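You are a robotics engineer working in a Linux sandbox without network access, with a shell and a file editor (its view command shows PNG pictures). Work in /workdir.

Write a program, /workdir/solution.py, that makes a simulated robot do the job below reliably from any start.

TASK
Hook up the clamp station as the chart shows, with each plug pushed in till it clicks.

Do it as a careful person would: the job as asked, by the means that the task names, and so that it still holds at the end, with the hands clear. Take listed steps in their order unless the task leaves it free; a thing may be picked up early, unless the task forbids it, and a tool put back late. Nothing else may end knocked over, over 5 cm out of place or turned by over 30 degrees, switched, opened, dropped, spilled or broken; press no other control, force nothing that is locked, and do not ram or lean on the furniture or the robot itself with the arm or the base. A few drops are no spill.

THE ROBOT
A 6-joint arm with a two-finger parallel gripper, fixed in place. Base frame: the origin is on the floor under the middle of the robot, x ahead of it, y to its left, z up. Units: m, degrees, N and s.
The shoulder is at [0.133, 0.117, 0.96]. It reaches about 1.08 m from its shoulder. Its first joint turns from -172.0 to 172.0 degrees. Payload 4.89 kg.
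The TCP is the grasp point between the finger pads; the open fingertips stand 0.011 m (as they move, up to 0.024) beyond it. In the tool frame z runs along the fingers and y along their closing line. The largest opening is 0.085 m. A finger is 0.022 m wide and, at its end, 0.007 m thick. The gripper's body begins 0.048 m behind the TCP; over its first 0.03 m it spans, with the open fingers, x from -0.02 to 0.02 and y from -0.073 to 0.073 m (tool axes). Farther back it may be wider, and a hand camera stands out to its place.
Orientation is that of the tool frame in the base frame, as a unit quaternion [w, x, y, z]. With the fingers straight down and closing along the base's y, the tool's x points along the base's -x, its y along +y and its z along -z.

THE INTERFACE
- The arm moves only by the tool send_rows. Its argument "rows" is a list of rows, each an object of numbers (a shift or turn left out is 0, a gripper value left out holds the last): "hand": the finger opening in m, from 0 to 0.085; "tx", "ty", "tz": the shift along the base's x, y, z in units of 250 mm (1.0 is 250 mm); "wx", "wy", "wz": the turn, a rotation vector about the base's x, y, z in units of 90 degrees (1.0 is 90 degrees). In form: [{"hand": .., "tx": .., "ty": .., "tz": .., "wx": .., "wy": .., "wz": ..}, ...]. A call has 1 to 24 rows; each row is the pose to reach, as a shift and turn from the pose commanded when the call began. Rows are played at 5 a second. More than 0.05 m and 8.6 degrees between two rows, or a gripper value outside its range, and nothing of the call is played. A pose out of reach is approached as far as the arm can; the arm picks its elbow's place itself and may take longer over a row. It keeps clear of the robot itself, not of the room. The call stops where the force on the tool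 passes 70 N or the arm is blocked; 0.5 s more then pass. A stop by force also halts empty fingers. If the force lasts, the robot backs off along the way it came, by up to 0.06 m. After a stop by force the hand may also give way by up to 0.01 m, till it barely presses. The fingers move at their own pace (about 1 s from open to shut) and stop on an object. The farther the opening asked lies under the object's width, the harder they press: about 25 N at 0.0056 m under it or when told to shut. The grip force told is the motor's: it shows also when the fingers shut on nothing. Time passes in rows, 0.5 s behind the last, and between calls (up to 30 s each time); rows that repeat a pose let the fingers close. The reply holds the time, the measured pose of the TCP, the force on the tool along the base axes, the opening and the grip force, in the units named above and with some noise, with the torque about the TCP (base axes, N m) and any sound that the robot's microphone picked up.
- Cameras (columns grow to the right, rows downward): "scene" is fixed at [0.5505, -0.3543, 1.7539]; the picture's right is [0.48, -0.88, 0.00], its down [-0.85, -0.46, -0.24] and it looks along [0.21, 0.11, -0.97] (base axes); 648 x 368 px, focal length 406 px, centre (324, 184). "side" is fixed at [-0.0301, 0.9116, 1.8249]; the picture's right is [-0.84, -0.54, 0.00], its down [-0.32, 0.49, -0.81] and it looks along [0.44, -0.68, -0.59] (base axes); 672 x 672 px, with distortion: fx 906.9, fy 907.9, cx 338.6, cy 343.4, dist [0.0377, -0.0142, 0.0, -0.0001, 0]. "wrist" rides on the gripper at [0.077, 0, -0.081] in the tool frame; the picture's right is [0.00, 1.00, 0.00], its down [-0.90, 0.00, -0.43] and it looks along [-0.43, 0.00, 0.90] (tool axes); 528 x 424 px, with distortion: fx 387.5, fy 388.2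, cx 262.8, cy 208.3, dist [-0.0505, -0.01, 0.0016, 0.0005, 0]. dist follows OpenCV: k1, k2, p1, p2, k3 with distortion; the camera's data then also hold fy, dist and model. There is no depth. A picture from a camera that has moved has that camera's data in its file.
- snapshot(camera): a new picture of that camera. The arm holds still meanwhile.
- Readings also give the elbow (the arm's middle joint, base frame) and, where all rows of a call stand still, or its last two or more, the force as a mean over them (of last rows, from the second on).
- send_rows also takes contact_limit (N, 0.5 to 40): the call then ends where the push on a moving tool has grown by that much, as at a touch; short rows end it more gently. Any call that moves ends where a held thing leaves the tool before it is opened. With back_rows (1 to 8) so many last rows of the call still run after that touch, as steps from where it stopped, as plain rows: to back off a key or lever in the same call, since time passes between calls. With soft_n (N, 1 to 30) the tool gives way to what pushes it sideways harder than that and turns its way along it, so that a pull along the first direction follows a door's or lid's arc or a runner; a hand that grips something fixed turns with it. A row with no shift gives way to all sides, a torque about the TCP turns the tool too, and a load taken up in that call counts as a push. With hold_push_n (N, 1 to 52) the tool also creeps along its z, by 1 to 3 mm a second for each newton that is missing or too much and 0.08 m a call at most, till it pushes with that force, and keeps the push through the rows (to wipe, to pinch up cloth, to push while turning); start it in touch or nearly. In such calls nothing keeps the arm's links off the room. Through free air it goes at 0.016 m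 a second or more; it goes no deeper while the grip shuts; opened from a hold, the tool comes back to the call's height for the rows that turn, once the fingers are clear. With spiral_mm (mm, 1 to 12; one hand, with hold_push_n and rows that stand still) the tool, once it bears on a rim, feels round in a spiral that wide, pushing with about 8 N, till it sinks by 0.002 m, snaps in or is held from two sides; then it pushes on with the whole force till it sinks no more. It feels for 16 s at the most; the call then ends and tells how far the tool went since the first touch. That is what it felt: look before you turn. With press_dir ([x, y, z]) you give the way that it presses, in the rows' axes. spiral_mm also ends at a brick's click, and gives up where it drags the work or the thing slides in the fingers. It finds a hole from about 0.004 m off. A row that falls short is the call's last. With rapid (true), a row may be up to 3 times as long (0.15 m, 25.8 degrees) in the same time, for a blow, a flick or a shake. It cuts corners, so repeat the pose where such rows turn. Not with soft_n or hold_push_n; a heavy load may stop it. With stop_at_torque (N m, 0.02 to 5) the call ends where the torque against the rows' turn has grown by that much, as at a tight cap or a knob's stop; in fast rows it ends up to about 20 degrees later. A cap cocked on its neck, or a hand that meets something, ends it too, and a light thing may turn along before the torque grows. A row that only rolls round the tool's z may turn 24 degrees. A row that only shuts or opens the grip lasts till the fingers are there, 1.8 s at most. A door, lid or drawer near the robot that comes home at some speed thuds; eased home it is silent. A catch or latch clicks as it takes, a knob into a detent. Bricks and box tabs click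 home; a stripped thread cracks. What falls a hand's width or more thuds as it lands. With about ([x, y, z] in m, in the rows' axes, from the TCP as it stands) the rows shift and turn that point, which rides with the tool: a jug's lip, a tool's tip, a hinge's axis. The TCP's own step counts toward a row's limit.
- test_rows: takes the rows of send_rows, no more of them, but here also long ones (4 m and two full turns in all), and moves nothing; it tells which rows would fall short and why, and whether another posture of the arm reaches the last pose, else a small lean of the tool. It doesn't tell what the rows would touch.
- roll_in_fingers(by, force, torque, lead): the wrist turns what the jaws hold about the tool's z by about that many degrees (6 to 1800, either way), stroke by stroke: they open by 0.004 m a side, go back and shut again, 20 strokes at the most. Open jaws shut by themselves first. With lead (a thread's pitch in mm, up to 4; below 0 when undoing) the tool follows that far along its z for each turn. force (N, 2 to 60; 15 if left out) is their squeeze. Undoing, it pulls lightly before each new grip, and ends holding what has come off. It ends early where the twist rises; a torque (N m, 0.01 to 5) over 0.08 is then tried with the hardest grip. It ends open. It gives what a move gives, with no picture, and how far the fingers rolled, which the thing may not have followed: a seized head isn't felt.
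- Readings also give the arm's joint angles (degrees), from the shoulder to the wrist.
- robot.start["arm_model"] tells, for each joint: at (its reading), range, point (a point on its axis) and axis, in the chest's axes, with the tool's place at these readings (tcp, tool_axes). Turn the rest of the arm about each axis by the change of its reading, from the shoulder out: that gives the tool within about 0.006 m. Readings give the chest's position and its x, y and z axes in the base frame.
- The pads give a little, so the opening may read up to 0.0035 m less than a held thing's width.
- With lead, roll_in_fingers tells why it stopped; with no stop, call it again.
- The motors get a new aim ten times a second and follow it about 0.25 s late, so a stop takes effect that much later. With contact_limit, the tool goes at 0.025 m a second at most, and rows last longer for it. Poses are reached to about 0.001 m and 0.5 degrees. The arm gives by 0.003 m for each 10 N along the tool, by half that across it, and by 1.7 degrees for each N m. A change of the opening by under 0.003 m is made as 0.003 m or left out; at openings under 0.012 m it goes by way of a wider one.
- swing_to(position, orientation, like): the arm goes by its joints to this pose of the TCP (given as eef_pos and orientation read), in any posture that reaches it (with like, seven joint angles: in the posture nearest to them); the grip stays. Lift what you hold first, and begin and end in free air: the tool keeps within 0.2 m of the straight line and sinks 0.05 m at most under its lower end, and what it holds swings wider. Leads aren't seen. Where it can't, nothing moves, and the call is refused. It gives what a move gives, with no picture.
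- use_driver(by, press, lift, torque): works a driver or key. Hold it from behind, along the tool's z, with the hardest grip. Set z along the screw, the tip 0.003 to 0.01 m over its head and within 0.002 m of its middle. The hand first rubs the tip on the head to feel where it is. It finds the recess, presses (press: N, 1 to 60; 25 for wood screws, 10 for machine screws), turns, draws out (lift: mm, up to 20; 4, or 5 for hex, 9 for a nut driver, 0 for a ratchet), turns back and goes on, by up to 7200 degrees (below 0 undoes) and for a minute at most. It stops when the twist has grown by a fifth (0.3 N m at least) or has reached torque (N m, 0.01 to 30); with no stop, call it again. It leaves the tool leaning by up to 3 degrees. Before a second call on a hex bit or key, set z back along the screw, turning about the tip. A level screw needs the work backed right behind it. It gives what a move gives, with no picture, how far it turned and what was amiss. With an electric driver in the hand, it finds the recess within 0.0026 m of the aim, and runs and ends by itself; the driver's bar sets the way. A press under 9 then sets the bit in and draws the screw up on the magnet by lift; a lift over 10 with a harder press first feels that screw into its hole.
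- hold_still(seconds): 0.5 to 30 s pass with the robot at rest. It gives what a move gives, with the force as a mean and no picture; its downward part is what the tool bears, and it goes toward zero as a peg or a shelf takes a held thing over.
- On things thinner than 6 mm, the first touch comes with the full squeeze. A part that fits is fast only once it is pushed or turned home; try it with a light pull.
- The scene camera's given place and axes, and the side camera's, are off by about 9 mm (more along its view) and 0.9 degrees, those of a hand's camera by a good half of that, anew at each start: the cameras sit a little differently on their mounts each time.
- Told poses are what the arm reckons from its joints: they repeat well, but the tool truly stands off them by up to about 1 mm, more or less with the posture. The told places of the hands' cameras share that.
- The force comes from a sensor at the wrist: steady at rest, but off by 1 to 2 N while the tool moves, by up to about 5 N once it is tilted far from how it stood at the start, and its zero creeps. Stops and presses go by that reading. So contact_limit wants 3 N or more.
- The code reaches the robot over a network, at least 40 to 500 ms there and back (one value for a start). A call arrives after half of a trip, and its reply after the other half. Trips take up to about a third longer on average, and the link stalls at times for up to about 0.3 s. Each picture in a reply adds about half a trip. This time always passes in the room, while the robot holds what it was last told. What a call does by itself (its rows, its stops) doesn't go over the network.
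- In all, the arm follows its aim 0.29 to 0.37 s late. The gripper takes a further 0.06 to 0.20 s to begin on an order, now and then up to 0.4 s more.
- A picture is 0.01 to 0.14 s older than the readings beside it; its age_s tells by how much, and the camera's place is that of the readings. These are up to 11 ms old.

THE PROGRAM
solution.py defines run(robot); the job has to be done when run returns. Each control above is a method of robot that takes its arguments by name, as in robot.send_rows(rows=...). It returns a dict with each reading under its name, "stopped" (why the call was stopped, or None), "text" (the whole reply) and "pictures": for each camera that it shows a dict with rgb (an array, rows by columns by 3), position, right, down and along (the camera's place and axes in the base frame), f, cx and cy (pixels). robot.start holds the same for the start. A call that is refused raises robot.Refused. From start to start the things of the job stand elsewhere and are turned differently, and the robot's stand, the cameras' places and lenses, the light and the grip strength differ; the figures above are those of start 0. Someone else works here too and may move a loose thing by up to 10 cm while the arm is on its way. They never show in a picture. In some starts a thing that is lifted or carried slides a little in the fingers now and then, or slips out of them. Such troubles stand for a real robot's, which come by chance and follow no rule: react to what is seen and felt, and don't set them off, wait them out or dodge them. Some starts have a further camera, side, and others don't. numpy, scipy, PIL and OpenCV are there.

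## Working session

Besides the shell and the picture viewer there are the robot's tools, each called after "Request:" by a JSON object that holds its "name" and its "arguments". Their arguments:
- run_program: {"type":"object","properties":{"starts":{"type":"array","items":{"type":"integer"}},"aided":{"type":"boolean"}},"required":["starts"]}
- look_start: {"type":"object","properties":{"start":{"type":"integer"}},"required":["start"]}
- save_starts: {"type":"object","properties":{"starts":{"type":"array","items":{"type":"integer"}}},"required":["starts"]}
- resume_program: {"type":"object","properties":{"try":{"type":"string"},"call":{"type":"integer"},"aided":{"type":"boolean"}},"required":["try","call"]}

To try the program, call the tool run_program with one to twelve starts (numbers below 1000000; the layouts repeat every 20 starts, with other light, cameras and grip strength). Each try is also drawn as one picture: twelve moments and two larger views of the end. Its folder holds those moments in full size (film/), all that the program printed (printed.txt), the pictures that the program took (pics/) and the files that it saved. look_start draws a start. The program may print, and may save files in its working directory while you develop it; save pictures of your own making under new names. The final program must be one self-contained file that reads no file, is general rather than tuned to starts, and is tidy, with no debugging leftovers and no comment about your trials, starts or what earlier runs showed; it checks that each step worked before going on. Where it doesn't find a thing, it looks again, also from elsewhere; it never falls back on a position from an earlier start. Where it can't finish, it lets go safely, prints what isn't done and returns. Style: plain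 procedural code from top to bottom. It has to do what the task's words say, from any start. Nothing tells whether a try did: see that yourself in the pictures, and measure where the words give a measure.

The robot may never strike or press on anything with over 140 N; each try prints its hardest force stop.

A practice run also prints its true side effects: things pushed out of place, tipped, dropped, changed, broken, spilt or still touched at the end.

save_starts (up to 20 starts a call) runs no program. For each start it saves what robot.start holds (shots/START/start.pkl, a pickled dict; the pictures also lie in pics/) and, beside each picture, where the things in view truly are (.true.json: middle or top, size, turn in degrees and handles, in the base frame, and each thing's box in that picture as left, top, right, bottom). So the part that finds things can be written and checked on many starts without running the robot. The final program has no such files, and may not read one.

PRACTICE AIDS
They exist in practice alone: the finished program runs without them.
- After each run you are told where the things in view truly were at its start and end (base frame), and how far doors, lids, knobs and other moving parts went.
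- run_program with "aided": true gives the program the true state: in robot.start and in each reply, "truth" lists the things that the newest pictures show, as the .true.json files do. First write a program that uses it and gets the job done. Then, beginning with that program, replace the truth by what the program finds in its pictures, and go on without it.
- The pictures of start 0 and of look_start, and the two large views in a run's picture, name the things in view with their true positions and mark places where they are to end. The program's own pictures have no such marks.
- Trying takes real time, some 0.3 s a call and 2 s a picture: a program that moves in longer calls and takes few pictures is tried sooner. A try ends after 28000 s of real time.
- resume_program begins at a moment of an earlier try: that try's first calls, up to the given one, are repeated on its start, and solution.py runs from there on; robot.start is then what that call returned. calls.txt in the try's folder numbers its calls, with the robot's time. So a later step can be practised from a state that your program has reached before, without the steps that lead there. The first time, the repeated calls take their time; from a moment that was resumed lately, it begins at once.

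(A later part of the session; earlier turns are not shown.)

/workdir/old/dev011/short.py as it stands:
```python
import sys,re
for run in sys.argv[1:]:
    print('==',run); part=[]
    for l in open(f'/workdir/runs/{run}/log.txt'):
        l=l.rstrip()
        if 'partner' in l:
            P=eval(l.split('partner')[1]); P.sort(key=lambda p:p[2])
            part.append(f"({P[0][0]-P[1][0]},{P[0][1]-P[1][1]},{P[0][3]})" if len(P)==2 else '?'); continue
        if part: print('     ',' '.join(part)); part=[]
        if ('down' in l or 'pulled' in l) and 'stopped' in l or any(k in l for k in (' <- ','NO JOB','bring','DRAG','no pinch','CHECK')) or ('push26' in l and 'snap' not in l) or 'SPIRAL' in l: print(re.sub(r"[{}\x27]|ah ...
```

```bash
cd /workdir; cat dev/act.py dev/devtools.py; cat dev/short.py
```

```text
def grip(robot, opening):
    return note(robot.send_rows(rows=[row([0, 0, 0], hand=opening)] * 2))["finger_gap"]


def holding():
    return 0.0135 < state["reply"]["finger_gap"] < 0.019


def arrived(p):
    return np.linalg.norm(state["p"] - p) < 0.003


def withdraw(robot):
    """Draws the hand out from among the cables, trying other ways where it catches on one."""
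    back, across = -state["R"][:, 2], state["R"][:, 1]
    for way in (back, UP, unit(UP + 0.4 * across), unit(UP - 0.4 * across), unit(2 * UP - back), back, UP):
        rise = bench() + 0.13 - state["p"][2]
        if rise < 0.003 or not move(robot, state["p"] + way * rise / way[2], step=0.015, contact_limit=8)["stopped"]:
            break
        log("  CAUGHT", loc(state["p"]), brief())  # DEV
        move(robot, state["p"] - way * 0.008, step=0.004, contact_limit=8)
    move(robot, state["p"] + UP * max(bench() + 0.18 - state["p"][2], 0), step=0.02)


def pick(robot, job):
    pose, colour = job["pose"], job["colour"]
    tcp, R = grasp_pose(pose, job["lean"], job["ahead"])
    hover = tcp - R[:, 2] * 0.08
    move(robot, hover + UP * 0.05, R, hand=job["gap"])
    move(robot, hover, R, contact_limit=10)
    state["tag"] = "hover"  # DEV
    view = look(robot)
    seen, edges = fit_edges([view], colour, pose, np.array([0.003, 0.003, 0.0002, 8, 1]))
    score = plug_score([view], colour, seen[None, :3], direction(*seen[3:])[None])[0]
    log(f"  hover sc {score:.2f} e {edges:.2f} d", ((seen - pose) * [1000, 1000, 1000, 1, 1]).round(1), "err", truth_err(colour, seen))  # DEV
    if score < 0.65:
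        return False
    tcp, R = grasp_pose(seen, job["lean"], job["ahead"])
    target = tcp + R[:, 1] * job["aside"]
    move(robot, target - R[:, 2] * 0.07, R, contact_limit=10)
    move(robot, target, R, step=0.01, contact_limit=10)
    log("  down", ((state["p"] - target) * 1000).round(1), brief())  # DEV
    if not arrived(target):
        state["missed"].append(pose[:3])
        return False
    grip(robot, 0)
    state["tag"] = "gripped"  # DEV
    job["held"] = R.T @ (seen[:3] - tcp)
    job["ridge"] = held_ridge(look(robot), state["p"], state["R"], job["held"], job["lean"], np.zeros((1, 2)))[0]
    log("  grip", brief(), "inhand", inhand_truth(job))  # DEV
    return holding()


def bring(robot, job, place, R, **options):
    """Moves the held plug's sleeve to a place; tells whether it got there."""
    target = place - R @ job["held"]
    if np.linalg.norm(state["p"] - target) < 0.0007 and np.allclose(R, state["R"], atol=0.01):
        return holding()
    reply = move(robot, target, R, step=0.02, contact_limit=12, **options)
    if reply["stopped"] or not arrived(target): log("  bring", ((state["p"] - target) * 1000).round(1), brief())  # DEV
    return holding() and np.linalg.norm(state["p"] - target) < 0.006


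def carry(robot, job, goal, detour):
    """Takes the held plug to a place before the station: over plugged cables, and so that a loose second end trails aside."""
    R, (x, y, z), first = state["R"], goal, job["side"] != 0
    start = station_local(state["p"] + R @ job["held"])
    loosened = np.array([min(start[0], -0.048), start[1], start[2] + 0.004])
    level = max((0.02 if covered(start[1], detour) else -0.02) if first else 0.035, start[2] + 0.005)
    away = -R[:, 2] @ rot("z", state["station"][3])
    upright = attitude(job.get("yaw", state["station"][3]), job["lean"])
    lane = next((start[1] + d for d in (0, 0.015, -0.015, 0.03, -0.03) if not covered(start[1] + d)), None)
    if first and level > 0 and start[0] < -0.1 and start[2] < -0.025 and lane is not None:
        low = loosened + away * (-0.02 - loosened[2]) / away[2]
        path = [(low, R), ([low[0], lane, -0.02], R), ([-0.07, lane, -0.02], upright)]
        level = 0.02 if covered(lane, detour) else -0.02
        path.append(([-0.07, lane, level], upright))
    else:
        path = [(loosened, R), (loosened + away * (level - loosened[2]) / away[2], R)]
    path += [([min(path[-1][0][0], x - 0.01), detour, level], upright), ([x, detour, level], upright),
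             ([x, detour, min(level, z)], upright), (goal, upright)]
    return all(bring(robot, job, station_point(place), turn) for place, turn in path)


def follow_slide(robot, job):
    """Measures how the plug has slid and tilted in the fingers since it was gripped."""
    changes = np.array([(slide, tilt) for slide in np.arange(-0.003, 0.009, 0.00025) for tilt in range(-16, 35)])
    state["tag"] = "pre"  # DEV
    match = held_ridge(look(robot), state["p"], state["R"], job["held"], job["lean"], changes) @ job["ridge"]
    best = np.argmax(match - np.minimum((changes[:, 1] / 60) ** 2, 0.12))
    log(f"  slide {changes[best, 0] * 1000:.1f} tilt {changes[best, 1]} match {match[best]:.2f}", "inhand", inhand_truth(job))  # DEV
    if match[best] > 0.6:
        job["held"] = job["held"] + [0, 0, changes[best, 0]]
        job["lean"] -= changes[best, 1]


def shortfall(job):
    return -0.0225 - station_local(state["p"] + state["R"] @ job["held"])[0]


def push(robot, job, short, limit):
    """Pushes the held plug straight ahead until it is that short of home or the force has grown by the limit."""
    way = direction(state["station"][3], 0) * (shortfall(job) - short)
    count = int(np.clip(np.linalg.norm(way) / 0.001, 1, 24))
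    reply = note(robot.send_rows(rows=[row(way * (i + 1) / count) for i in range(count)], contact_limit=limit))
    log(f"  push{limit} short {shortfall(job) * 1000:.1f} off", ((station_local(state["p"] + state["R"] @ job["held"])[1:] - [SOCKETS[job["socket"]], 0]) * 1000).round(1), brief())  # DEV
    return reply


def insert(robot, job):
    """Enters the pin gently, feeling for the hole if it meets the rim, and pushes it home; tells whether it clicked."""
    pin, replies = PIN[job["colour"]], []
    if shortfall(job) > pin:
        replies.append(push(robot, job, pin - 0.005, 7))
    if shortfall(job) > pin - 0.003:
        axis = direction(state["station"][3], 0).tolist()
        replies.append(note(robot.send_rows(rows=[row([0, 0, 0])] * 10, hold_push_n=22, spiral_mm=4, press_dir=axis)))
        log(f"  SPIRAL short {shortfall(job) * 1000:.1f}", brief())  # DEV
    if not any(r.get("heard") for r in replies) and shortfall(job) < pin - 0.002:
        replies.append(push(robot, job, -0.009, 26))
    state["tag"] = "pushed"; look(robot)  # DEV
    log("  done inhand", inhand_truth(job), [loc(t) for t in truth_plugs(job["colour"])])  # DEV
    clicked = any(r.get("heard") for r in replies)
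    return shortfall(job) < (0.004 if clicked else 0.001 if socket_at(job["pose"]) else -1)


def let_go(robot, job):
    """Opens the fingers, with a plug that is in no socket first lowered to the bench; gives the plug's place."""
    place = state["p"] + state["R"][:, 2] * 0.02
    local = station_local(place)
    if holding() and local[0] < -0.04 and local[2] > -0.038:
        bring(robot, job, station_point([local[0], local[1], -0.042]), state["R"])
    grip(robot, max(min(state["reply"]["finger_gap"], job["gap"]), 0.026))
    withdraw(robot)
    return place


def connect(robot, job):
    """Takes a plug and pushes it into its socket, or pushes home one that already sticks in it."""
    colour, name = job["colour"], job["socket"]
    y, upright = SOCKETS[name], attitude(state["station"][3], job["lean"])
    log(f"{name} <- {colour}", loc(job["pose"]), {k: round(float(job[k]), 3) for k in ("cost", "total", "lean", "ahead", "gap", "side")})  # DEV
    done = pick(robot, job)
    if done and socket_at(job["pose"]) == name:
        bring(robot, job, station_point([station_local(job["pose"][:3])[0], y, 0]), upright)
        done = insert(robot, job)
    elif done:
        done = carry(robot, job, [-0.05, y, 0], y + job["side"] * 0.03 * (free_gap(name, job["side"]) > 0.15))
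        if done:
            follow_slide(robot, job)
            front = station_point([-0.0275 - PIN[colour], y, 0.001])
            done = bring(robot, job, front, attitude(state["station"][3], job["lean"])) and insert(robot, job)
    place = let_go(robot, job)
    if done:
        state["plugged"].append(name)
        place = station_point([-0.04, y + 0.06 * job["side"], 0])
    if not done or job["side"]:
        state["expected"][colour] = place


def lay_aside(robot, job):
    """Moves a loose cable along the bench by one of its plugs."""
    log("ASIDE", job["colour"], loc(job["pose"]), f"to {np.round(job['goal'][:2], 3)} cost {job['cost']:.1f} total {job.get('total', 0):.1f}")  # DEV
    if pick(robot, job):
        carry(robot, job, job["goal"], job["goal"][1])
    state["expected"][job["colour"]] = let_go(robot, job) + direction(state["station"][3] + 90, 0) * 0.03 * job["side"]


def drag(robot, colour, plan):
    """Pinches a cable and pulls it so that its plug comes out into the open."""
    tcp, R, turned = plan["tcp"], plan["R"], rot("z", plan["turn"]) @ plan["R"]
    log("DRAG", colour, "->", plan["goal"] is not None and loc(plan["goal"]), "at", loc(plan["place"]), "to", loc(plan["end"]), f"turn {plan['turn']:.0f} cost {plan['cost']:.1f}")  # DEV
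    move(robot, tcp - R[:, 2] * 0.08 + UP * 0.05, R, hand=0.016)
    move(robot, tcp - R[:, 2] * 0.08, R, contact_limit=8)
    state["tag"] = "draghover"; look(robot)  # DEV
    move(robot, tcp + R[:, 2] * 0.0015, R, step=0.01, contact_limit=8)
    log("  down", ((state["p"] - tcp) * 1000).round(1), brief())  # DEV
    if arrived(tcp) and 0.002 < grip(robot, 0) < 0.008:
        above = np.array([*plan["end"][:2], tcp[2] + plan["lift"]])
        for place, turn in ((tcp + UP * plan["lift"], R), (above, turned), (plan["end"], turned)):
            start = state["p"]
            if not arrived(place) and move(robot, place, turn, step=0.005, contact_limit=6)["stopped"]:
                log("  pulled STOP", ((state["p"] - plan["end"]) * 1000).round(1), brief())  # DEV
                move(robot, state["p"] + np.clip(start - state["p"], -0.012, 0.012), step=0.004, contact_limit=8)
                break
        state["tag"] = "dragged"; look(robot)  # DEV
        if plan["goal"] is not None:
            state["expected"][colour] = plan["goal"]
    else:
        log("  no pinch", brief())  # DEV
        state["missed"].append(plan["place"])
    grip(robot, 0.016)
    withdraw(robot)


def uncover(robot, plugs):
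    """Moves a loose cable that lies across these plugs' cable off it, or unhooks the two; tells whether it tried."""
    colour = plugs[0]["colour"]
    for other in dict.fromkeys(name for plug in plugs for name in plug["under"]):
        upper = locate(robot, other)
        if any(colour in plug["under"] for plug in upper):
            log("LINKED", other)  # DEV
            job = plan_unhook(plugs, upper)
        else:
            way = outward(other)
            extent = station_local(np.vstack([plug["path"] for plug in plugs]))[:, 1]
            job = plan_aside(upper, way, max(way * extent) + 0.03)
        if job and job["cost"] < 20:
            lay_aside(robot, job)
            state["expected"][colour] = np.mean([plug["pose"][:3] for plug in plugs], axis=0)
            return True
    return False


def make_room(robot, plugs, wanted):
    """Brings the wanted plug out into the open, by the cable's other plug or by the cable; tells whether it tried."""
    colour = wanted["colour"]
    if len(plugs) == 2:
        way = outward(colour)
        job = plan_aside(plugs, way, max((way * SOCKETS[name] + 0.05 for name in state["plugged"]), default=-1))
        if job and job["total"] < 10:
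            lay_aside(robot, job)
            return True
    plan = plan_drag(wanted["plug"])
    if plan is None or plan["cost"] > 45:
        return False
    state["expected"][colour] = wanted["pose"][:3]
    drag(robot, colour, plan)
    return True


def hook_up(robot, colour):
    """Connects both ends of a cable, looking anew after each step."""
    uncovered = moved = lost = 0
    for _ in range(12):
        if not free_sockets(colour) or lost > 3:
            return
        plugs = locate(robot, colour)
        if not plugs:
            log("NO JOB", colour)  # DEV
            lost += 1
            plan = plan_fetch(robot, colour)
            if plan:
                drag(robot, colour, plan)
            continue
        job, wanted = plan_connection(plugs)
        if uncovered < 3 and uncover(robot, plugs):
            uncovered += 1
        elif moved < 4 and job["total"] > 15 + 3 * moved and wanted["cost"] > 8 and make_room(robot, plugs, wanted):
            moved += 1
        elif job["cost"] < 45:
            connect(robot, job)
        else:
            return


def inspect(robot):
    """Looks at every plugged end again and strikes those off the list that are not home."""
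    colour_of = {name: colour for colour, ends in CHART.items() for name in ends}
    seen = {}
    for names in (list(SOCKETS)[:4], list(SOCKETS)[4:7], list(SOCKETS)[7:]):
        views = scan(robot, station_point([-0.05, np.mean([SOCKETS[n] for n in names]), 0]))
        for name in (n for n in names if n in state["plugged"]):
            home, colour = seated_pose(name), colour_of[name]
            axes = np.tile(direction(*home[3:]), (15, 1))
            centres = home[:3] - axes * np.arange(15)[:, None] / 1000
            scores = plug_score(views, colour, centres, axes)
            start = np.array([*centres[np.argmax(scores)], *home[3:]])
            pose, edges = fit_edges(views, colour, start, np.array([0.003, 0.002, 0.002, 5, 5]))
            seen[name] = -0.0225 - station_local(pose[:3])[0] if scores.max() + edges / 4 > 0.8 else 0.02
            log(f"  seen {name} short {seen[name] * 1000:.1f} sc {scores.max():.2f} e {edges:.2f}", loc(pose), truth_err(colour, home))  # DEV
    usual = np.clip(np.median([0, *seen.values()]), -0.001, 0.001)
    for name, short in seen.items():
        if short - usual > 0.0011:
            log("CHECK failed", name)  # DEV
            state["plugged"].remove(name)
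            state["expected"][colour_of[name]] = seated_pose(name)[:3]


def run(robot):
    state.clear()
    state.update(offset=0.0, plugged=[], expected={}, missed=[])
    note(robot.start)
    try:
        if not survey(robot):
            print("Not done: the station's sockets were not found, nothing is connected.")
            return
        for _ in range(3):
            for colour in CHART:
                hook_up(robot, colour)
            inspect(robot)
            if len(state["plugged"]) == len(SOCKETS):
                print("Done: all ten plugs are home.")
                return
    except robot.Refused as refusal:
        print("The robot refused a call:", refusal)
        grip(robot, 0.026)
        withdraw(robot)
    print("Not done:", ", ".join(f"{colour} plug into {name}" for colour in CHART for name in free_sockets(colour)))


def log(*a):
    state.setdefault("text", []).append(f"[{len(state.get('log', []))}|{state.get('calls', 0)}] " + " ".join(map(str, a)))


def loc(pose):
    return np.append(station_local(pose[:3]) * 1000 + [0, 0, 52], pose[3:]).round().astype(int).tolist()


def brief():
    r = state["reply"]
    return f"F{r['contact_force']} gap {r['finger_gap']}" + "".join(f" {k[:7]}={str(r[k])[:60]}" for k in ("heard", "the tool went since the first touch", "stopped") if r.get(k))


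def truth_plugs(colour, T=None):
    out = []
    for t in (state["log"][-1].get("truth") or []) if T is None else T:
        if t["name"] == colour + " plug":
            yaw, pitch = t["yaw"] + 90, t["tilt"] - 90
            out.append(np.array([*(np.array(t["centre"]) - direction(yaw, pitch) * (0.0075 if colour in ("red", "blue") else 0.0058)), yaw, pitch]))
    return out


def truth_err(colour, pose):
    P = truth_plugs(colour)
    if not P:
        return None
    t = min(P, key=lambda t: np.linalg.norm(t[:3] - pose[:3]))
    return ((pose - t) * [1000, 1000, 1000, 1, 1]).round(1).tolist()


def inhand_truth(job):
    R = state["R"]
    axis = R @ attitude(0, job["lean"]).T[:, 0]
    pose = np.array([*(state["p"] + R @ job["held"]), np.degrees(np.arctan2(axis[1], axis[0])), np.degrees(np.arcsin(axis[2]))])
    state["log"][-1].update(job={k: v for k, v in job.items() if k != "plug"}, nominal=pose)
    return truth_err(job["colour"], pose)


class Counted:
    def __init__(self, robot):
        self.robot, self.start, self.Refused = robot, robot.start, robot.Refused

    def __getattr__(self, name):
        state["calls"] = state.get("calls", 0) + 1
        return getattr(self.robot, name)


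main = run


def run(robot):
    import pickle, time
    t0 = time.process_time()
    try:
        main(Counted(robot))
    finally:
        print("cpu", round(time.process_time() - t0), "pics", len(state["log"]), "time", state["reply"]["time"])
        open("log.txt", "w").write("\n".join(state.get("text", [])) + "\n")
        pickle.dump(dict(log=state["log"], mount=state["mount"], station=state["station"]), open("snaps.pkl", "wb"))
import sys,re
for run in sys.argv[1:]:
    out=[]; sp=0
    for l in open(f'/workdir/runs/{run}/log.txt'):
        l=l.rstrip(); pre,rest=l.split('] ',1); pic=pre[1:].split('|')[0]; rest=rest.strip()
        if ' <- ' in l:
            m=re.match(r"(.*) <- (\w+) (\[.*?\]) \{'cost': ([-\d.]+)",rest); p=eval(m[3])
            out.append(f"{pic}:{m[1].split()[-1]}({p[0]},{p[1]},{p[3]}{',z%d'%p[2] if abs(p[2]-8.5)>3 else ''}){'c%.0f'%float(m[4]) if float(m[4])>3 else ''}")
        elif rest.startswith('DRAG'): out.append(f"{pic}:DRAG {rest.split()[1]} "+''.join(re.findall(r'(?:at|to) \[-?\d+, -?\d+',rest)).replace(' ','')+' c'+rest.split()[-1])
        elif rest.startswith('ASIDE'): out.append(f"{pic}:"+rest.replace(', ',','))
        elif rest.startswith('SPIRAL'): out.append('sp' if 'snap' in rest else 'SP!'+rest.split()[2])
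        elif rest.startswith('push26') and 'snap' not in rest: out.append('NOSNAP'+rest.split()[2])
        elif rest.startswith('hover') and float(rest.split()[2])<0.8: out.append('HOVER'+rest.split()[2])
        elif rest.startswith('down') and max(map(abs,map(float,rest[rest.index('[')+1:rest.index(']')].split())))>2.9: out.append('DOWN'+rest[5:rest.index(']')+1].replace(' ',',').replace(',,',','))
        elif rest.startswith('grip') and not 0.0135<float(rest.split('gap ')[1].split()[0])<0.019: out.append('GRIP'+rest.split('gap ')[1].split()[0])
        elif rest.startswith('slide') and (abs(float(rest.split()[1]))>2 or float(rest.split()[5])<0.7): out.append('slide'+'/'.join(rest.split()[1:6:2]))
        elif rest.startswith('bring'): out.append('DROP' if 'left the tool' in rest else 'BRING'+rest[6:rest.index(']')+1].replace(' ',',').replace(',,',',')+('stop' if 'stopped' in rest else ''))
        elif rest.startswith(('NO JOB','CAUGHT','CHECK','no pinch','pulled STOP','LINKED','no upper')): out.append(pic+':'+rest.split(' F[')[0][:30])
    print('==',run,' '.join(out))
```

Request:
{"name": "run_program", "arguments": {"starts": [104,106,124,126,119,139,101,108,110,121,128,130], "aided": false}}

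```text
start 104: the program ran to its end; ended at 703 s after 444 calls; force stops 0; side effects: none; picture: runs/017_start104/film.png
truly, at the start (base frame, m): blue hose middle [0.75, 0.141, 0.744]; blue plug middle [0.856, 0.148, 0.748], turned -106.0 degrees; blue plug middle [0.836, 0.079, 0.748], turned -106.0 degrees; red hose middle [0.66, -0.01, 0.744]; red plug middle [0.767, -0.015, 0.748], turned -112.0 degrees; red plug middle [0.74, -0.082, 0.748], turned -112.0 degrees; grey lead middle [0.714, -0.216, 0.747]; grey plug middle [0.797, -0.149, 0.748], turned -71.0 degrees; grey plug middle [0.818, -0.218, 0.748], turned -69.0 degrees; yellow lead middle [0.692, -0.302, 0.745]; yellow plug middle [0.795, -0.282, 0.749], turned -101.0 degrees; yellow plug middle [0.784, -0.358, 0.748], turned -99.0 degrees; green lead middle [0.64, -0.397, 0.743]; green plug middle [0.743, -0.419, 0.748], turned -121.0 degrees; green plug middle [0.705, -0.48, 0.748], turned -121.0 degrees
truly, at the end (base frame, m): blue hose middle [0.771, -0.007, 0.778]; blue plug middle [0.87, 0.032, 0.792], turned -90.0 degrees; blue plug middle [0.87, -0.048, 0.792], turned -90.0 degrees; red hose middle [0.777, -0.009, 0.78]; red plug middle [0.87, 0.077, 0.792], turned -89.0 degrees; red plug middle [0.87, -0.094, 0.792], turned -91.0 degrees; grey lead middle [0.773, -0.209, 0.779]; grey plug middle [0.868, -0.141, 0.792], turned -90.0 degrees; grey plug middle [0.868, -0.275, 0.792], turned -90.0 degrees; yellow lead middle [0.777, -0.31, 0.776]; yellow plug middle [0.868, -0.229, 0.792], turned -90.0 degrees; yellow plug middle [0.868, -0.395, 0.792], turned -90.0 degrees; green lead middle [0.787, -0.382, 0.793]; green plug middle [0.868, -0.46, 0.792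], turned -91.0 degrees; green plug middle [0.868, -0.321, 0.793], turned -90.0 degrees
Done: all ten plugs are home.
cpu 23 pics 147 time 702.4

start 106: the program ran to its end; ended at 645 s after 380 calls; force stops 0; side effects: none; picture: runs/017_start106/film.png
truly, at the start (base frame, m): blue hose middle [0.54, 0.17, 0.744]; blue plug middle [0.646, 0.184, 0.748], turned -102.0 degrees; blue plug middle [0.631, 0.114, 0.748], turned -102.0 degrees; red hose middle [0.582, -0.112, 0.746]; red plug middle [0.68, -0.073, 0.748], turned -89.0 degrees; red plug middle [0.686, -0.144, 0.748], turned -89.0 degrees; grey lead middle [0.582, -0.145, 0.744]; grey plug middle [0.681, -0.109, 0.748], turned -90.0 degrees; grey plug middle [0.681, -0.181, 0.748], turned -90.0 degrees; yellow lead middle [0.542, -0.311, 0.747]; yellow plug middle [0.622, -0.228, 0.748], turned -59.0 degrees; yellow plug middle [0.638, -0.304, 0.748], turned -61.0 degrees; green lead middle [0.555, -0.399, 0.745]; green plug middle [0.642, -0.366, 0.749], turned -95.0 degrees; green plug middle [0.666, -0.43, 0.748], turned -90.0 degrees
truly, at the end (base frame, m): blue hose middle [0.62, 0.043, 0.78]; blue plug middle [0.72, 0.082, 0.792], turned -90.0 degrees; blue plug middle [0.72, 0.002, 0.792], turned -90.0 degrees; red hose middle [0.627, 0.042, 0.781]; red plug middle [0.72, 0.128, 0.792], turned -90.0 degrees; red plug middle [0.72, -0.044, 0.792], turned -91.0 degrees; grey lead middle [0.624, -0.157, 0.777]; grey plug middle [0.718, -0.091, 0.792], turned -90.0 degrees; grey plug middle [0.719, -0.225, 0.792], turned -90.0 degrees; yellow lead middle [0.626, -0.264, 0.782]; yellow plug middle [0.718, -0.179, 0.792], turned -90.0 degrees; yellow plug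 middle [0.718, -0.345, 0.792], turned -90.0 degrees; green lead middle [0.624, -0.339, 0.777]; green plug middle [0.718, -0.271, 0.792], turned -90.0 degrees; green plug middle [0.718, -0.41, 0.792], turned -90.0 degrees
Done: all ten plugs are home.
cpu 17 pics 123 time 645.1

start 124: the program ran to its end; ended at 817 s after 439 calls; force stops 0; side effects: none; picture: runs/017_start124/film.png
truly, at the start (base frame, m): blue hose middle [0.75, 0.141, 0.744]; blue plug middle [0.856, 0.147, 0.748], turned -106.0 degrees; blue plug middle [0.836, 0.078, 0.748], turned -106.0 degrees; red hose middle [0.66, -0.011, 0.744]; red plug middle [0.767, -0.015, 0.748], turned -112.0 degrees; red plug middle [0.74, -0.082, 0.748], turned -112.0 degrees; grey lead middle [0.714, -0.216, 0.747]; grey plug middle [0.797, -0.149, 0.748], turned -71.0 degrees; grey plug middle [0.818, -0.218, 0.748], turned -69.0 degrees; yellow lead middle [0.692, -0.303, 0.745]; yellow plug middle [0.795, -0.282, 0.749], turned -101.0 degrees; yellow plug middle [0.784, -0.358, 0.748], turned -99.0 degrees; green lead middle [0.639, -0.397, 0.743]; green plug middle [0.743, -0.419, 0.748], turned -122.0 degrees; green plug middle [0.705, -0.48, 0.748], turned -121.0 degrees
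truly, at the end (base frame, m): blue hose middle [0.771, -0.007, 0.779]; blue plug middle [0.87, 0.032, 0.792], turned -90.0 degrees; blue plug middle [0.87, -0.049, 0.792], turned -89.0 degrees; red hose middle [0.777, -0.009, 0.78]; red plug middle [0.87, 0.077, 0.792], turned -89.0 degrees; red plug middle [0.87, -0.094, 0.792], turned -91.0 degrees; grey lead middle [0.773, -0.209, 0.782]; grey plug middle [0.868, -0.141, 0.792], turned -90.0 degrees; grey plug middle [0.868, -0.275, 0.792], turned -90.0 degrees; yellow lead middle [0.776, -0.312, 0.777]; yellow plug middle [0.868, -0.229, 0.792], turned -90.0 degrees; yellow plug middle [0.868, -0.395, 0.792], turned -90.0 degrees; green lead middle [0.79, -0.384, 0.782]; green plug middle [0.868, -0.46, 0.792], turned -91.0 degrees; green plug middle [0.868, -0.322, 0.793], turned -90.0 degrees
Done: all ten plugs are home.
cpu 22 pics 141 time 816.7

start 126: the program ran to its end; ended at 695 s after 400 calls; force stops 0; side effects: none; picture: runs/017_start126/film.png
truly, at the start (base frame, m): blue hose middle [0.54, 0.17, 0.744]; blue plug middle [0.646, 0.184, 0.748], turned -102.0 degrees; blue plug middle [0.631, 0.114, 0.748], turned -102.0 degrees; red hose middle [0.582, -0.113, 0.746]; red plug middle [0.68, -0.073, 0.748], turned -89.0 degrees; red plug middle [0.686, -0.145, 0.748], turned -89.0 degrees; grey lead middle [0.582, -0.145, 0.744]; grey plug middle [0.68, -0.109, 0.748], turned -90.0 degrees; grey plug middle [0.68, -0.181, 0.748], turned -90.0 degrees; yellow lead middle [0.542, -0.311, 0.747]; yellow plug middle [0.622, -0.228, 0.748], turned -59.0 degrees; yellow plug middle [0.638, -0.304, 0.748], turned -61.0 degrees; green lead middle [0.555, -0.399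, 0.745]; green plug middle [0.642, -0.366, 0.749], turned -95.0 degrees; green plug middle [0.665, -0.431, 0.748], turned -90.0 degrees
truly, at the end (base frame, m): blue hose middle [0.62, 0.044, 0.781]; blue plug middle [0.72, 0.082, 0.792], turned -90.0 degrees; blue plug middle [0.72, 0.002, 0.792], turned -91.0 degrees; red hose middle [0.626, 0.042, 0.782]; red plug middle [0.72, 0.128, 0.792], turned -90.0 degrees; red plug middle [0.72, -0.044, 0.792], turned -91.0 degrees; grey lead middle [0.624, -0.158, 0.776]; grey plug middle [0.718, -0.091, 0.792], turned -90.0 degrees; grey plug middle [0.718, -0.225, 0.792], turned -91.0 degrees; yellow lead middle [0.625, -0.265, 0.781]; yellow plug middle [0.718, -0.179, 0.791], turned -91.0 degrees; yellow plug middle [0.718, -0.345, 0.792], turned -90.0 degrees; green lead middle [0.623, -0.34, 0.777]; green plug middle [0.718, -0.272, 0.792], turned -89.0 degrees; green plug middle [0.718, -0.41, 0.792], turned -90.0 degrees
Done: all ten plugs are home.
cpu 20 pics 129 time 694.5

start 119: the program ran to its end; ended at 977 s after 526 calls; force stops 0; side effects: none; picture: runs/017_start119/film.png
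truly, at the start (base frame, m): blue hose middle [0.612, 0.132, 0.744]; blue plug middle [0.718, 0.12, 0.748], turned -116.0 degrees; blue plug middle [0.687, 0.055, 0.748], turned -116.0 degrees; red hose middle [0.634, -0.073, 0.744]; red plug middle [0.73, -0.026, 0.748], turned -84.0 degrees; red plug middle [0.738, -0.097, 0.748], turned -83.0 degrees; grey lead middle [0.618, -0.3, 0.744]; grey plug middle [0.715, -0.261, 0.748], turned -88.0 degrees; grey plug middle [0.718, -0.333, 0.748], turned -88.0 degrees; yellow lead middle [0.697, -0.294, 0.748]; yellow plug middle [0.794, -0.269, 0.748], turned -94.0 degrees; yellow plug middle [0.789, -0.341, 0.748], turned -94.0 degrees; green lead middle [0.685, -0.44, 0.744]; green plug middle [0.79, -0.431, 0.748], turned -105.0 degrees; green plug middle [0.772, -0.5, 0.748], turned -105.0 degrees
truly, at the end (base frame, m): blue hose middle [0.721, -0.007, 0.78]; blue plug middle [0.82, 0.032, 0.792], turned -90.0 degrees; blue plug middle [0.82, -0.048, 0.792], turned -90.0 degrees; red hose middle [0.726, -0.008, 0.781]; red plug middle [0.82, 0.077, 0.792], turned -89.0 degrees; red plug middle [0.82, -0.094, 0.792], turned -91.0 degrees; grey lead middle [0.724, -0.207, 0.774]; grey plug middle [0.818, -0.141, 0.791], turned -91.0 degrees; grey plug middle [0.818, -0.275, 0.792], turned -90.0 degrees; yellow lead middle [0.742, -0.298, 0.774]; yellow plug middle [0.818, -0.395, 0.792], turned -90.0 degrees; yellow plug middle [0.818, -0.229, 0.792], turned -90.0 degrees; green lead middle [0.737, -0.388, 0.778]; green plug middle [0.818, -0.46, 0.792], turned -90.0 degrees; green plug middle [0.818, -0.321, 0.792], turned -90.0 degrees
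Done: all ten plugs are home.
cpu 30 pics 170 time 976.8

start 139: the program ran to its end; ended at 858 s after 471 calls; force stops 0; side effects: none; picture: runs/017_start139/film.png
truly, at the start (base frame, m): blue hose middle [0.612, 0.132, 0.744]; blue plug middle [0.718, 0.12, 0.748], turned -116.0 degrees; blue plug middle [0.687, 0.055, 0.748], turned -116.0 degrees; red hose middle [0.634, -0.073, 0.744]; red plug middle [0.73, -0.026, 0.748], turned -84.0 degrees; red plug middle [0.738, -0.097, 0.748], turned -83.0 degrees; grey lead middle [0.618, -0.3, 0.744]; grey plug middle [0.715, -0.261, 0.748], turned -88.0 degrees; grey plug middle [0.718, -0.333, 0.748], turned -88.0 degrees; yellow lead middle [0.697, -0.294, 0.748]; yellow plug middle [0.794, -0.269, 0.748], turned -94.0 degrees; yellow plug middle [0.789, -0.341, 0.748], turned -94.0 degrees; green lead middle [0.685, -0.44, 0.744]; green plug middle [0.79, -0.431, 0.748], turned -105.0 degrees; green plug middle [0.772, -0.5, 0.748], turned -105.0 degrees
truly, at the end (base frame, m): blue hose middle [0.721, -0.007, 0.78]; blue plug middle [0.82, 0.032, 0.792], turned -90.0 degrees; blue plug middle [0.82, -0.048, 0.792], turned -90.0 degrees; red hose middle [0.727, -0.009, 0.781]; red plug middle [0.82, 0.077, 0.792], turned -89.0 degrees; red plug middle [0.82, -0.094, 0.792], turned -91.0 degrees; grey lead middle [0.723, -0.207, 0.778]; grey plug middle [0.818, -0.141, 0.792], turned -90.0 degrees; grey plug middle [0.818, -0.275, 0.792], turned -90.0 degrees; yellow lead middle [0.74, -0.306, 0.777]; yellow plug middle [0.818, -0.395, 0.792], turned -90.0 degrees; yellow plug middle [0.818, -0.229, 0.792], turned -90.0 degrees; green lead middle [0.74, -0.384,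 0.778]; green plug middle [0.818, -0.46, 0.792], turned -91.0 degrees; green plug middle [0.818, -0.321, 0.792], turned -90.0 degrees
Done: all ten plugs are home.
cpu 25 pics 152 time 857.2

start 101: the program ran to its end; ended at 671 s after 362 calls; force stops 0; side effects: none; picture: runs/017_start101/film.png
truly, at the start (base frame, m): blue hose middle [0.643, 0.154, 0.744]; blue plug middle [0.718, 0.229, 0.748], turned -65.0 degrees; blue plug middle [0.749, 0.164, 0.748], turned -65.0 degrees; red hose middle [0.61, -0.018, 0.746]; red plug middle [0.683, 0.059, 0.748], turned -63.0 degrees; red plug middle [0.714, 0.003, 0.749], turned -60.0 degrees; grey lead middle [0.635, -0.064, 0.744]; grey plug middle [0.739, -0.082, 0.748], turned -120.0 degrees; grey plug middle [0.703, -0.144, 0.748], turned -120.0 degrees; yellow lead middle [0.679, -0.227, 0.744]; yellow plug middle [0.778, -0.194, 0.748], turned -91.0 degrees; yellow plug middle [0.778, -0.262, 0.748], turned -90.0 degrees; green lead middle [0.628, -0.325, 0.744]; green plug middle [0.729, -0.335, 0.748], turned -115.0 degrees; green plug middle [0.712, -0.387, 0.748], turned -108.0 degrees
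truly, at the end (base frame, m): blue hose middle [0.721, 0.094, 0.779]; blue plug middle [0.82, 0.132, 0.792], turned -90.0 degrees; blue plug middle [0.82, 0.052, 0.792], turned -90.0 degrees; red hose middle [0.727, 0.092, 0.781]; red plug middle [0.82, 0.178, 0.792], turned -89.0 degrees; red plug middle [0.82, 0.006, 0.792], turned -91.0 degrees; grey lead middle [0.724, -0.108, 0.775]; grey plug middle [0.818, -0.041, 0.792], turned -90.0 degrees; grey plug middle [0.818, -0.175, 0.792], turned -90.0 degrees; yellow lead middle [0.726, -0.213, 0.78]; yellow plug middle [0.819, -0.129, 0.792], turned -90.0 degrees; yellow plug middle [0.818, -0.295, 0.792], turned -90.0 degrees; green lead middle [0.739, -0.285, 0.779]; green plug middle [0.818, -0.36, 0.792], turned -90.0 degrees; green plug middle [0.818, -0.221, 0.793], turned -90.0 degrees
Done: all ten plugs are home.
cpu 16 pics 115 time 670.6

start 108: the program ran to its end; ended at 755 s after 442 calls; force stops 0; side effects: none; picture: runs/017_start108/film.png
truly, at the start (base frame, m): blue hose middle [0.492, 0.055, 0.745]; blue plug middle [0.58, 0.116, 0.748], turned -75.0 degrees; blue plug middle [0.599, 0.039, 0.749], turned -79.0 degrees; red hose middle [0.582, 0.056, 0.744]; red plug middle [0.683, 0.09, 0.748], turned -91.0 degrees; red plug middle [0.682, 0.018, 0.748], turned -91.0 degrees; grey lead middle [0.544, -0.084, 0.744]; grey plug middle [0.64, -0.039, 0.748], turned -85.0 degrees; grey plug middle [0.646, -0.111, 0.748], turned -85.0 degrees; yellow lead middle [0.557, -0.217, 0.744]; yellow plug middle [0.653, -0.174, 0.748], turned -86.0 degrees; yellow plug middle [0.658, -0.246, 0.748], turned -86.0 degrees; green lead middle [0.585, -0.359, 0.744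]; green plug middle [0.689, -0.344, 0.748], turned -102.0 degrees; green plug middle [0.675, -0.415, 0.748], turned -102.0 degrees
truly, at the end (base frame, m): blue hose middle [0.631, 0.085, 0.782]; blue plug middle [0.72, 0.053, 0.792], turned -92.0 degrees; blue plug middle [0.72, 0.132, 0.792], turned -89.0 degrees; red hose middle [0.626, 0.092, 0.781]; red plug middle [0.72, 0.177, 0.792], turned -88.0 degrees; red plug middle [0.72, 0.007, 0.792], turned -91.0 degrees; grey lead middle [0.624, -0.107, 0.776]; grey plug middle [0.719, -0.041, 0.792], turned -90.0 degrees; grey plug middle [0.718, -0.175, 0.792], turned -90.0 degrees; yellow lead middle [0.626, -0.213, 0.778]; yellow plug middle [0.718, -0.129, 0.792], turned -90.0 degrees; yellow plug middle [0.718, -0.295, 0.792], turned -90.0 degrees; green lead middle [0.641, -0.281, 0.78]; green plug middle [0.718, -0.36, 0.792], turned -91.0 degrees; green plug middle [0.719, -0.221, 0.792], turned -90.0 degrees
Done: all ten plugs are home.
cpu 23 pics 144 time 754.9

start 110: the program ran to its end; ended at 595 s after 359 calls; force stops 0; side effects: none; picture: runs/017_start110/film.png
truly, at the start (base frame, m): blue hose middle [0.684, 0.136, 0.744]; blue plug middle [0.784, 0.174, 0.748], turned -89.0 degrees; blue plug middle [0.785, 0.102, 0.748], turned -89.0 degrees; red hose middle [0.614, 0.003, 0.744]; red plug middle [0.72, -0.005, 0.748], turned -114.0 degrees; red plug middle [0.691, -0.07, 0.748], turned -114.0 degrees; grey lead middle [0.627, -0.141, 0.744]; grey plug middle [0.731, -0.129, 0.748], turned -103.0 degrees; grey plug middle [0.715, -0.199, 0.748], turned -103.0 degrees; yellow lead middle [0.644, -0.33, 0.746]; yellow plug middle [0.718, -0.256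, 0.748], turned -64.0 degrees; yellow plug middle [0.746, -0.313, 0.749], turned -63.0 degrees; green lead middle [0.679, -0.386, 0.744]; green plug middle [0.784, -0.39, 0.748], turned -112.0 degrees; green plug middle [0.758, -0.456, 0.748], turned -112.0 degrees
truly, at the end (base frame, m): blue hose middle [0.721, 0.043, 0.78]; blue plug middle [0.82, 0.082, 0.792], turned -90.0 degrees; blue plug middle [0.82, 0.002, 0.792], turned -90.0 degrees; red hose middle [0.726, 0.041, 0.781]; red plug middle [0.82, 0.127, 0.792], turned -89.0 degrees; red plug middle [0.82, -0.044, 0.792], turned -91.0 degrees; grey lead middle [0.725, -0.159, 0.775]; grey plug middle [0.818, -0.091, 0.793], turned -90.0 degrees; grey plug middle [0.818, -0.225, 0.792], turned -90.0 degrees; yellow lead middle [0.726, -0.263, 0.778]; yellow plug middle [0.818, -0.179, 0.792], turned -90.0 degrees; yellow plug middle [0.818, -0.345, 0.791], turned -90.0 degrees; green lead middle [0.74, -0.335, 0.777]; green plug middle [0.818, -0.41, 0.792], turned -90.0 degrees; green plug middle [0.818, -0.271, 0.792], turned -90.0 degrees; station chart middle [1.068, -0.236, 0.873], turned -90.0 degrees
Done: all ten plugs are home.
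cpu 16 pics 113 time 594.7

start 121: the program ran to its end; ended at 693 s after 444 calls; force stops 0; side effects: none; picture: runs/017_start121/film.png
truly, at the start (base frame, m): blue hose middle [0.643, 0.154, 0.744]; blue plug middle [0.718, 0.229, 0.748], turned -65.0 degrees; blue plug middle [0.749, 0.164, 0.748], turned -65.0 degrees; red hose middle [0.61, -0.018, 0.746]; red plug middle [0.683, 0.059, 0.748], turned -63.0 degrees; red plug middle [0.714, 0.003, 0.749], turned -60.0 degrees; grey lead middle [0.635, -0.064, 0.744]; grey plug middle [0.739, -0.082, 0.748], turned -120.0 degrees; grey plug middle [0.703, -0.144, 0.748], turned -120.0 degrees; yellow lead middle [0.679, -0.227, 0.744]; yellow plug middle [0.778, -0.194, 0.748], turned -91.0 degrees; yellow plug middle [0.778, -0.262, 0.748], turned -90.0 degrees; green lead middle [0.628, -0.325, 0.744]; green plug middle [0.729, -0.335, 0.748], turned -115.0 degrees; green plug middle [0.712, -0.387, 0.748], turned -108.0 degrees
truly, at the end (base frame, m): blue hose middle [0.721, 0.093, 0.779]; blue plug middle [0.82, 0.132, 0.792], turned -90.0 degrees; blue plug middle [0.82, 0.052, 0.792], turned -90.0 degrees; red hose middle [0.727, 0.092, 0.78]; red plug middle [0.82, 0.178, 0.792], turned -89.0 degrees; red plug middle [0.82, 0.007, 0.792], turned -91.0 degrees; grey lead middle [0.727, -0.115, 0.769]; grey plug middle [0.818, -0.041, 0.792], turned -91.0 degrees; grey plug middle [0.818, -0.175, 0.792], turned -90.0 degrees; yellow lead middle [0.726, -0.213, 0.779]; yellow plug middle [0.818, -0.129, 0.793], turned -90.0 degrees; yellow plug middle [0.819, -0.295, 0.792], turned -90.0 degrees; green lead middle [0.738, -0.286, 0.779]; green plug middle [0.818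, -0.36, 0.792], turned -90.0 degrees; green plug middle [0.818, -0.221, 0.792], turned -90.0 degrees
Done: all ten plugs are home.
cpu 21 pics 150 time 692.7

start 128: the program ran to its end; ended at 695 s after 433 calls; force stops 0; side effects: none; picture: runs/017_start128/film.png
truly, at the start (base frame, m): blue hose middle [0.492, 0.055, 0.745]; blue plug middle [0.58, 0.116, 0.748], turned -75.0 degrees; blue plug middle [0.599, 0.038, 0.749], turned -79.0 degrees; red hose middle [0.582, 0.055, 0.744]; red plug middle [0.683, 0.09, 0.748], turned -91.0 degrees; red plug middle [0.682, 0.017, 0.748], turned -91.0 degrees; grey lead middle [0.544, -0.084, 0.744]; grey plug middle [0.64, -0.04, 0.748], turned -85.0 degrees; grey plug middle [0.646, -0.111, 0.748], turned -85.0 degrees; yellow lead middle [0.557, -0.217, 0.744]; yellow plug middle [0.653, -0.174, 0.748], turned -86.0 degrees; yellow plug middle [0.658, -0.246, 0.748], turned -86.0 degrees; green lead middle [0.585, -0.36, 0.744]; green plug middle [0.689, -0.344, 0.748], turned -102.0 degrees; green plug middle [0.675, -0.415, 0.748], turned -102.0 degrees
truly, at the end (base frame, m): blue hose middle [0.622, 0.1, 0.778]; blue plug middle [0.72, 0.132, 0.792], turned -90.0 degrees; blue plug middle [0.719, 0.052, 0.791], turned -90.0 degrees; red hose middle [0.626, 0.092, 0.783]; red plug middle [0.72, 0.177, 0.792], turned -89.0 degrees; red plug middle [0.72, 0.006, 0.792], turned -91.0 degrees; grey lead middle [0.624, -0.107, 0.777]; grey plug middle [0.718, -0.041, 0.792], turned -90.0 degrees; grey plug middle [0.718, -0.175, 0.792], turned -91.0 degrees; yellow lead middle [0.626, -0.213, 0.78]; yellow plug middle [0.718, -0.129, 0.793], turned -89.0 degrees; yellow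 plug middle [0.718, -0.295, 0.792], turned -90.0 degrees; green lead middle [0.641, -0.282, 0.781]; green plug middle [0.718, -0.36, 0.792], turned -91.0 degrees; green plug middle [0.718, -0.221, 0.792], turned -90.0 degrees
Done: all ten plugs are home.
cpu 23 pics 139 time 694.6

start 130: the program ran to its end; ended at 740 s after 398 calls; force stops 0; side effects: none; picture: runs/017_start130/film.png
truly, at the start (base frame, m): blue hose middle [0.684, 0.136, 0.744]; blue plug middle [0.784, 0.174, 0.748], turned -89.0 degrees; blue plug middle [0.785, 0.102, 0.748], turned -89.0 degrees; red hose middle [0.614, 0.003, 0.744]; red plug middle [0.72, -0.005, 0.748], turned -114.0 degrees; red plug middle [0.691, -0.071, 0.748], turned -114.0 degrees; grey lead middle [0.627, -0.142, 0.744]; grey plug middle [0.731, -0.129, 0.748], turned -103.0 degrees; grey plug middle [0.715, -0.199, 0.748], turned -103.0 degrees; yellow lead middle [0.644, -0.33, 0.746]; yellow plug middle [0.718, -0.257, 0.748], turned -64.0 degrees; yellow plug middle [0.746, -0.314, 0.749], turned -63.0 degrees; green lead middle [0.679, -0.386, 0.744]; green plug middle [0.784, -0.39, 0.748], turned -112.0 degrees; green plug middle [0.758, -0.457, 0.748], turned -112.0 degrees
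truly, at the end (base frame, m): blue hose middle [0.721, 0.044, 0.78]; blue plug middle [0.82, 0.082, 0.792], turned -90.0 degrees; blue plug middle [0.82, 0.002, 0.792], turned -90.0 degrees; red hose middle [0.727, 0.041, 0.781]; red plug middle [0.82, 0.127, 0.792], turned -89.0 degrees; red plug middle [0.82, -0.044, 0.792], turned -91.0 degrees; grey lead middle [0.725, -0.159, 0.773]; grey plug middle [0.818, -0.091, 0.792], turned -90.0 degrees; grey plug middle [0.818, -0.225, 0.792], turned -90.0 degrees; yellow lead middle [0.726, -0.264, 0.777]; yellow plug middle [0.818, -0.179, 0.792], turned -90.0 degrees; yellow plug middle [0.818, -0.345, 0.791], turned -91.0 degrees; green lead middle [0.742, -0.333, 0.779]; green plug middle [0.818, -0.41, 0.792], turned -90.0 degrees; green plug middle [0.818, -0.271, 0.792], turned -90.0 degrees; station chart middle [1.068, -0.236, 0.873], turned -90.0 degrees
Done: all ten plugs are home.
cpu 19 pics 126 time 739.1
```

```bash
cd /workdir; cp solution.py old/sol017.py; python dev/short.py $(cd runs; ls -d 017_*); python dev/ends.py $(cd runs; ls -d 017_*); cat dev/ends.py
```

```text
== 017_start101 15:B(-127,174,30) 23:DRAG red at[-85,222to[-116,258 c4.9 29:SHUT(-41,267,11) 40:OPEN(-123,401,25) sp 48:A(-27,269,15)c7 57:2(-136,34,-29) 65:COIL(-71,108,28) 74:F1(-63,-87,0) 82:1(-56,-18,20)c9 91:K1(-111,-157,-25) 99:3(-44,-251,-6) sp
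== 017_start104 15:B(-152,196,-22) 23:DRAG red at[-76,225to[-100,254 c3.7 29:SHUT(-27,284,16) 38:OPEN(-35,424,-16) sp 46:A(-26,276,19)c10 slide0.5/0.0/0.64 60:LINKED yellow 60:ASIDE yellow [-96,-5,9,-11,-4] to [-0.085  0.089] cost 0.0 total 0.0 66:2(-74,55,18) 74:COIL(-83,126,37)c13 slide-0.5/0.0/0.62 87:1(-81,84,18) 95:F1(-96,-81,-40) 104:K1(-147,-140,-31) 112:3(-66,-138,74)c11 slide1.0/1.0/0.49 sp 128:CHECK failed SENSOR F1 132:F1(-23,-118,-2,z52) NOSNAP-0.8
== 017_start106 16:B(-56,80,1) 24:SHUT(-28,228,-10) 33:OPEN(-96,411,-12) 41:A(-28,255,9) 50:COIL(-60,117,0) 58:2(-53,41,-13) 72:LINKED green 72:ASIDE green [-98,-141,9,-5,-4] to [-0.119 -0.051] cost 0.0 total 0.0 78:F1(-101,-81,28) 86:1(-108,-3,45)c10 SP!3.2 99:3(-120,-47,36) slide0.0/0.0/0.65 sp 107:K1(-97,-176,-42)
== 017_start108 20:ASIDE blue [-162,289,9,15,0] to [-0.07   0.377] cost 11.2 total 11.4 DOWN[-0.9,-0.4,3.3] 29:ASIDE blue [-143,212,10,10,-3] to [-0.07   0.302] cost 5.2 total 15.4 BRING[,0.6,0.7,14.8]stop BRING[-0.7,-0.2,14.9]stop 35:B(-60,193,-1) 43:SHUT(-27,210,-21)c11 slide0.0/0.0/0.63 51:OPEN(-72,313,10)c12 64:DRAG blue at[-121,368to[-141,405 c7.3 70:A(-61,432,33) 79:COIL(-101,135,5) 87:2(-55,48,-18) 97:F1(-82,-71,4) 105:DRAG yellow at[-112,-24to[-120,-52 c4.1 111:1(-77,-37,21) 120:K1(-51,-168,-11) sp 128:3(-49,-243,3)
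== 017_start110 15:B(-150,158,-24) sp 23:SHUT(-44,299,25) 32:OPEN(-58,399,1) 40:A(-27,269,15)c5 49:2(-125,27,-13) 57:COIL(-78,113,32) 66:F1(-93,-91,27) 74:DRAG yellow at[-100,-86to[-125,-61 c7.1 80:1(-43,-57,1) 89:K1(-56,-162,-22)c9 sp 97:3(-37,-230,1)c4
== 017_start119 15:B(-104,177,6) 23:SHUT(-28,265,9) 32:OPEN(-123,399,-26) 40:A(-28,261,9) 54:ASIDE yellow [-52,-65,8,-4,0] to [-0.07  -0.173] cost 0.0 total 1.8 69:ASIDE yellow [-69,-175,9,-17,0] to [-0.07  -0.205] cost 0.6 total 6.6 BRING[-0.1,0.3,12.1]stop BRING[-0.1,-1.1,12.2]stop 85:ASIDE yellow [-58,-25,8,34,0] to [-0.07  -0.113] cost 0.0 total 10.9 91:COIL(-123,-60,-28)c9 sp 104:2(-128,-40,-63) 112:F1(-70,-112,-1) 120:1(-55,-173,6)c12 125:DRAG yellow at[-92,-178to[-124,-194 c2.5 131:1(-81,-203,-19)c9 140:ASIDE green [-65,-226,8,-16,-1] to [-0.07  -0.256] cost 0.0 total 0.2 146:K1(-51,-153,8)c4 SP!3.3 154:3(-62,-267,-12)
== 017_start121 15:B(-127,174,30) sp 23:SHUT(-28,224,-13) 32:OPEN(-123,401,25) 40:A(-27,277,19)c11 sp 49:2(-137,34,-30) sp 57:DRAG grey at[-83,43to[-108,74 c4.1 63:COIL(-44,71,1) DROP 82:NO JOB grey 94:DRAG grey at[-236,124to[-146,149 c2.4 95:no pinch 100:COIL(-237,147,105) slide7.8/-10.0/0.58 109:F1(-63,-87,0) 117:1(-55,-19,22)c9 sp 126:K1(-112,-157,-25) 134:3(-44,-247,-7)
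== 017_start124 15:B(-151,196,-22) sp 23:SHUT(-28,225,-13) sp 32:OPEN(-36,425,-16) 40:A(-27,273,18)c8 sp 54:LINKED yellow 54:ASIDE yellow [-96,-5,10,-11,-3] to [-0.085  0.089] cost 0.0 total 0.0 60:2(-72,51,17) sp 73:COIL(-79,169,47) SP!-0.8 NOSNAP-0.8 81:COIL(-23,132,26) 94:1(-80,69,11) 102:F1(-94,-80,-40) 111:K1(-147,-141,-32) 119:DRAG green at[-100,-221to[-130,-258 c5.8 125:3(-49,-267,-10) sp
== 017_start126 16:B(-56,80,1) 24:DRAG red at[-82,221to[-117,253 c5.0 30:SHUT(-27,276,12) 39:OPEN(-95,411,-12) 47:A(-28,249,5) sp 56:COIL(-60,116,-1) 64:2(-52,45,-12) sp 78:LINKED green 78:ASIDE green [-98,-141,10,-5,-4] to [-0.119 -0.051] cost 0.0 total 0.0 84:F1(-102,-80,29) 92:1(-106,-3,44)c9 SP!5.0 105:3(-118,-47,35) slide0.5/-1.0/0.52 sp 113:K1(-99,-174,-42)
== 017_start128 20:ASIDE blue [-162,289,8,15,-1] to [-0.07   0.378] cost 12.2 total 12.4 DOWN[,0.,-0.7,3.2] 29:ASIDE blue [-142,212,10,10,-3] to [-0.07   0.303] cost 5.0 total 15.3 35:B(-60,193,-1) 43:SHUT(-27,274,11) 51:A(-70,303,4) 59:DRAG blue at[-175,288to[-205,296 c17.6 61:CAUGHT [-222, 294, 104] 65:OPEN(-50,246,-19)c11 74:COIL(-100,135,5) 82:2(-45,56,-15) 92:F1(-82,-72,4) 100:DRAG yellow at[-111,-22to[-119,-50 c4.4 106:1(-76,-36,20) sp 115:K1(-51,-168,-12) 123:3(-46,-237,3)
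== 017_start130 15:B(-151,158,-24) 23:SHUT(-28,271,10) 32:OPEN(-58,399,1) 40:A(-27,268,15)c5 49:2(-126,27,-13) 57:COIL(-77,115,33) slide-2.2/4.0/0.85 SP!4.1 NOSNAP1.9 65:COIL(-24,134,0,z53) 73:F1(-94,-91,27) sp 81:DRAG yellow at[-97,-88to[-118,-59 c6.6 87:1(-46,-53,4) DROP 93:1(-42,-23,15)c12 102:K1(-56,-163,-22)c8 110:3(-44,-226,8)c4
== 017_start139 15:B(-104,177,6) 23:SHUT(-27,225,-11) 32:OPEN(-123,399,-26) 40:A(-27,265,13)c4 sp 54:ASIDE yellow [-51,-65,9,-4,0] to [-0.07  -0.174] cost 0.0 total 1.7 69:ASIDE yellow [-69,-173,9,-21,1] to [-0.07  -0.203] cost 0.7 total 6.2 83:ASIDE yellow [-51,-9,8,29,-1] to [-0.07  -0.103] cost 0.0 total 10.2 89:COIL(-124,-38,-18)c8 sp 97:2(-112,-31,-59) sp 105:F1(-69,-101,-4) sp 113:1(-53,-165,11)c12 122:ASIDE green [-69,-224,8,-15,-1] to [-0.07  -0.254] cost 0.0 total 0.2 128:K1(-49,-146,7)c7 sp 136:3(-57,-257,-6)
import sys,pickle,cv2,numpy as np
ims=[]
for run in sys.argv[1:]:
    L=pickle.load(open(f'runs/{run}/snaps.pkl','rb'))['log']
    im=L[-6]['pictures']['wrist']['rgb'][60:,:,::-1].copy(); cv2.putText(im,run,(5,22),0,0.7,(0,255,255),2); ims.append(im)
while len(ims)%4: ims.append(ims[0]*0)
cv2.imwrite('v/a.png',cv2.resize(np.vstack([np.hstack(ims[i:i+4]) for i in range(0,len(ims),4)]),None,fx=.72,fy=.72,interpolation=cv2.INTER_AREA))
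```

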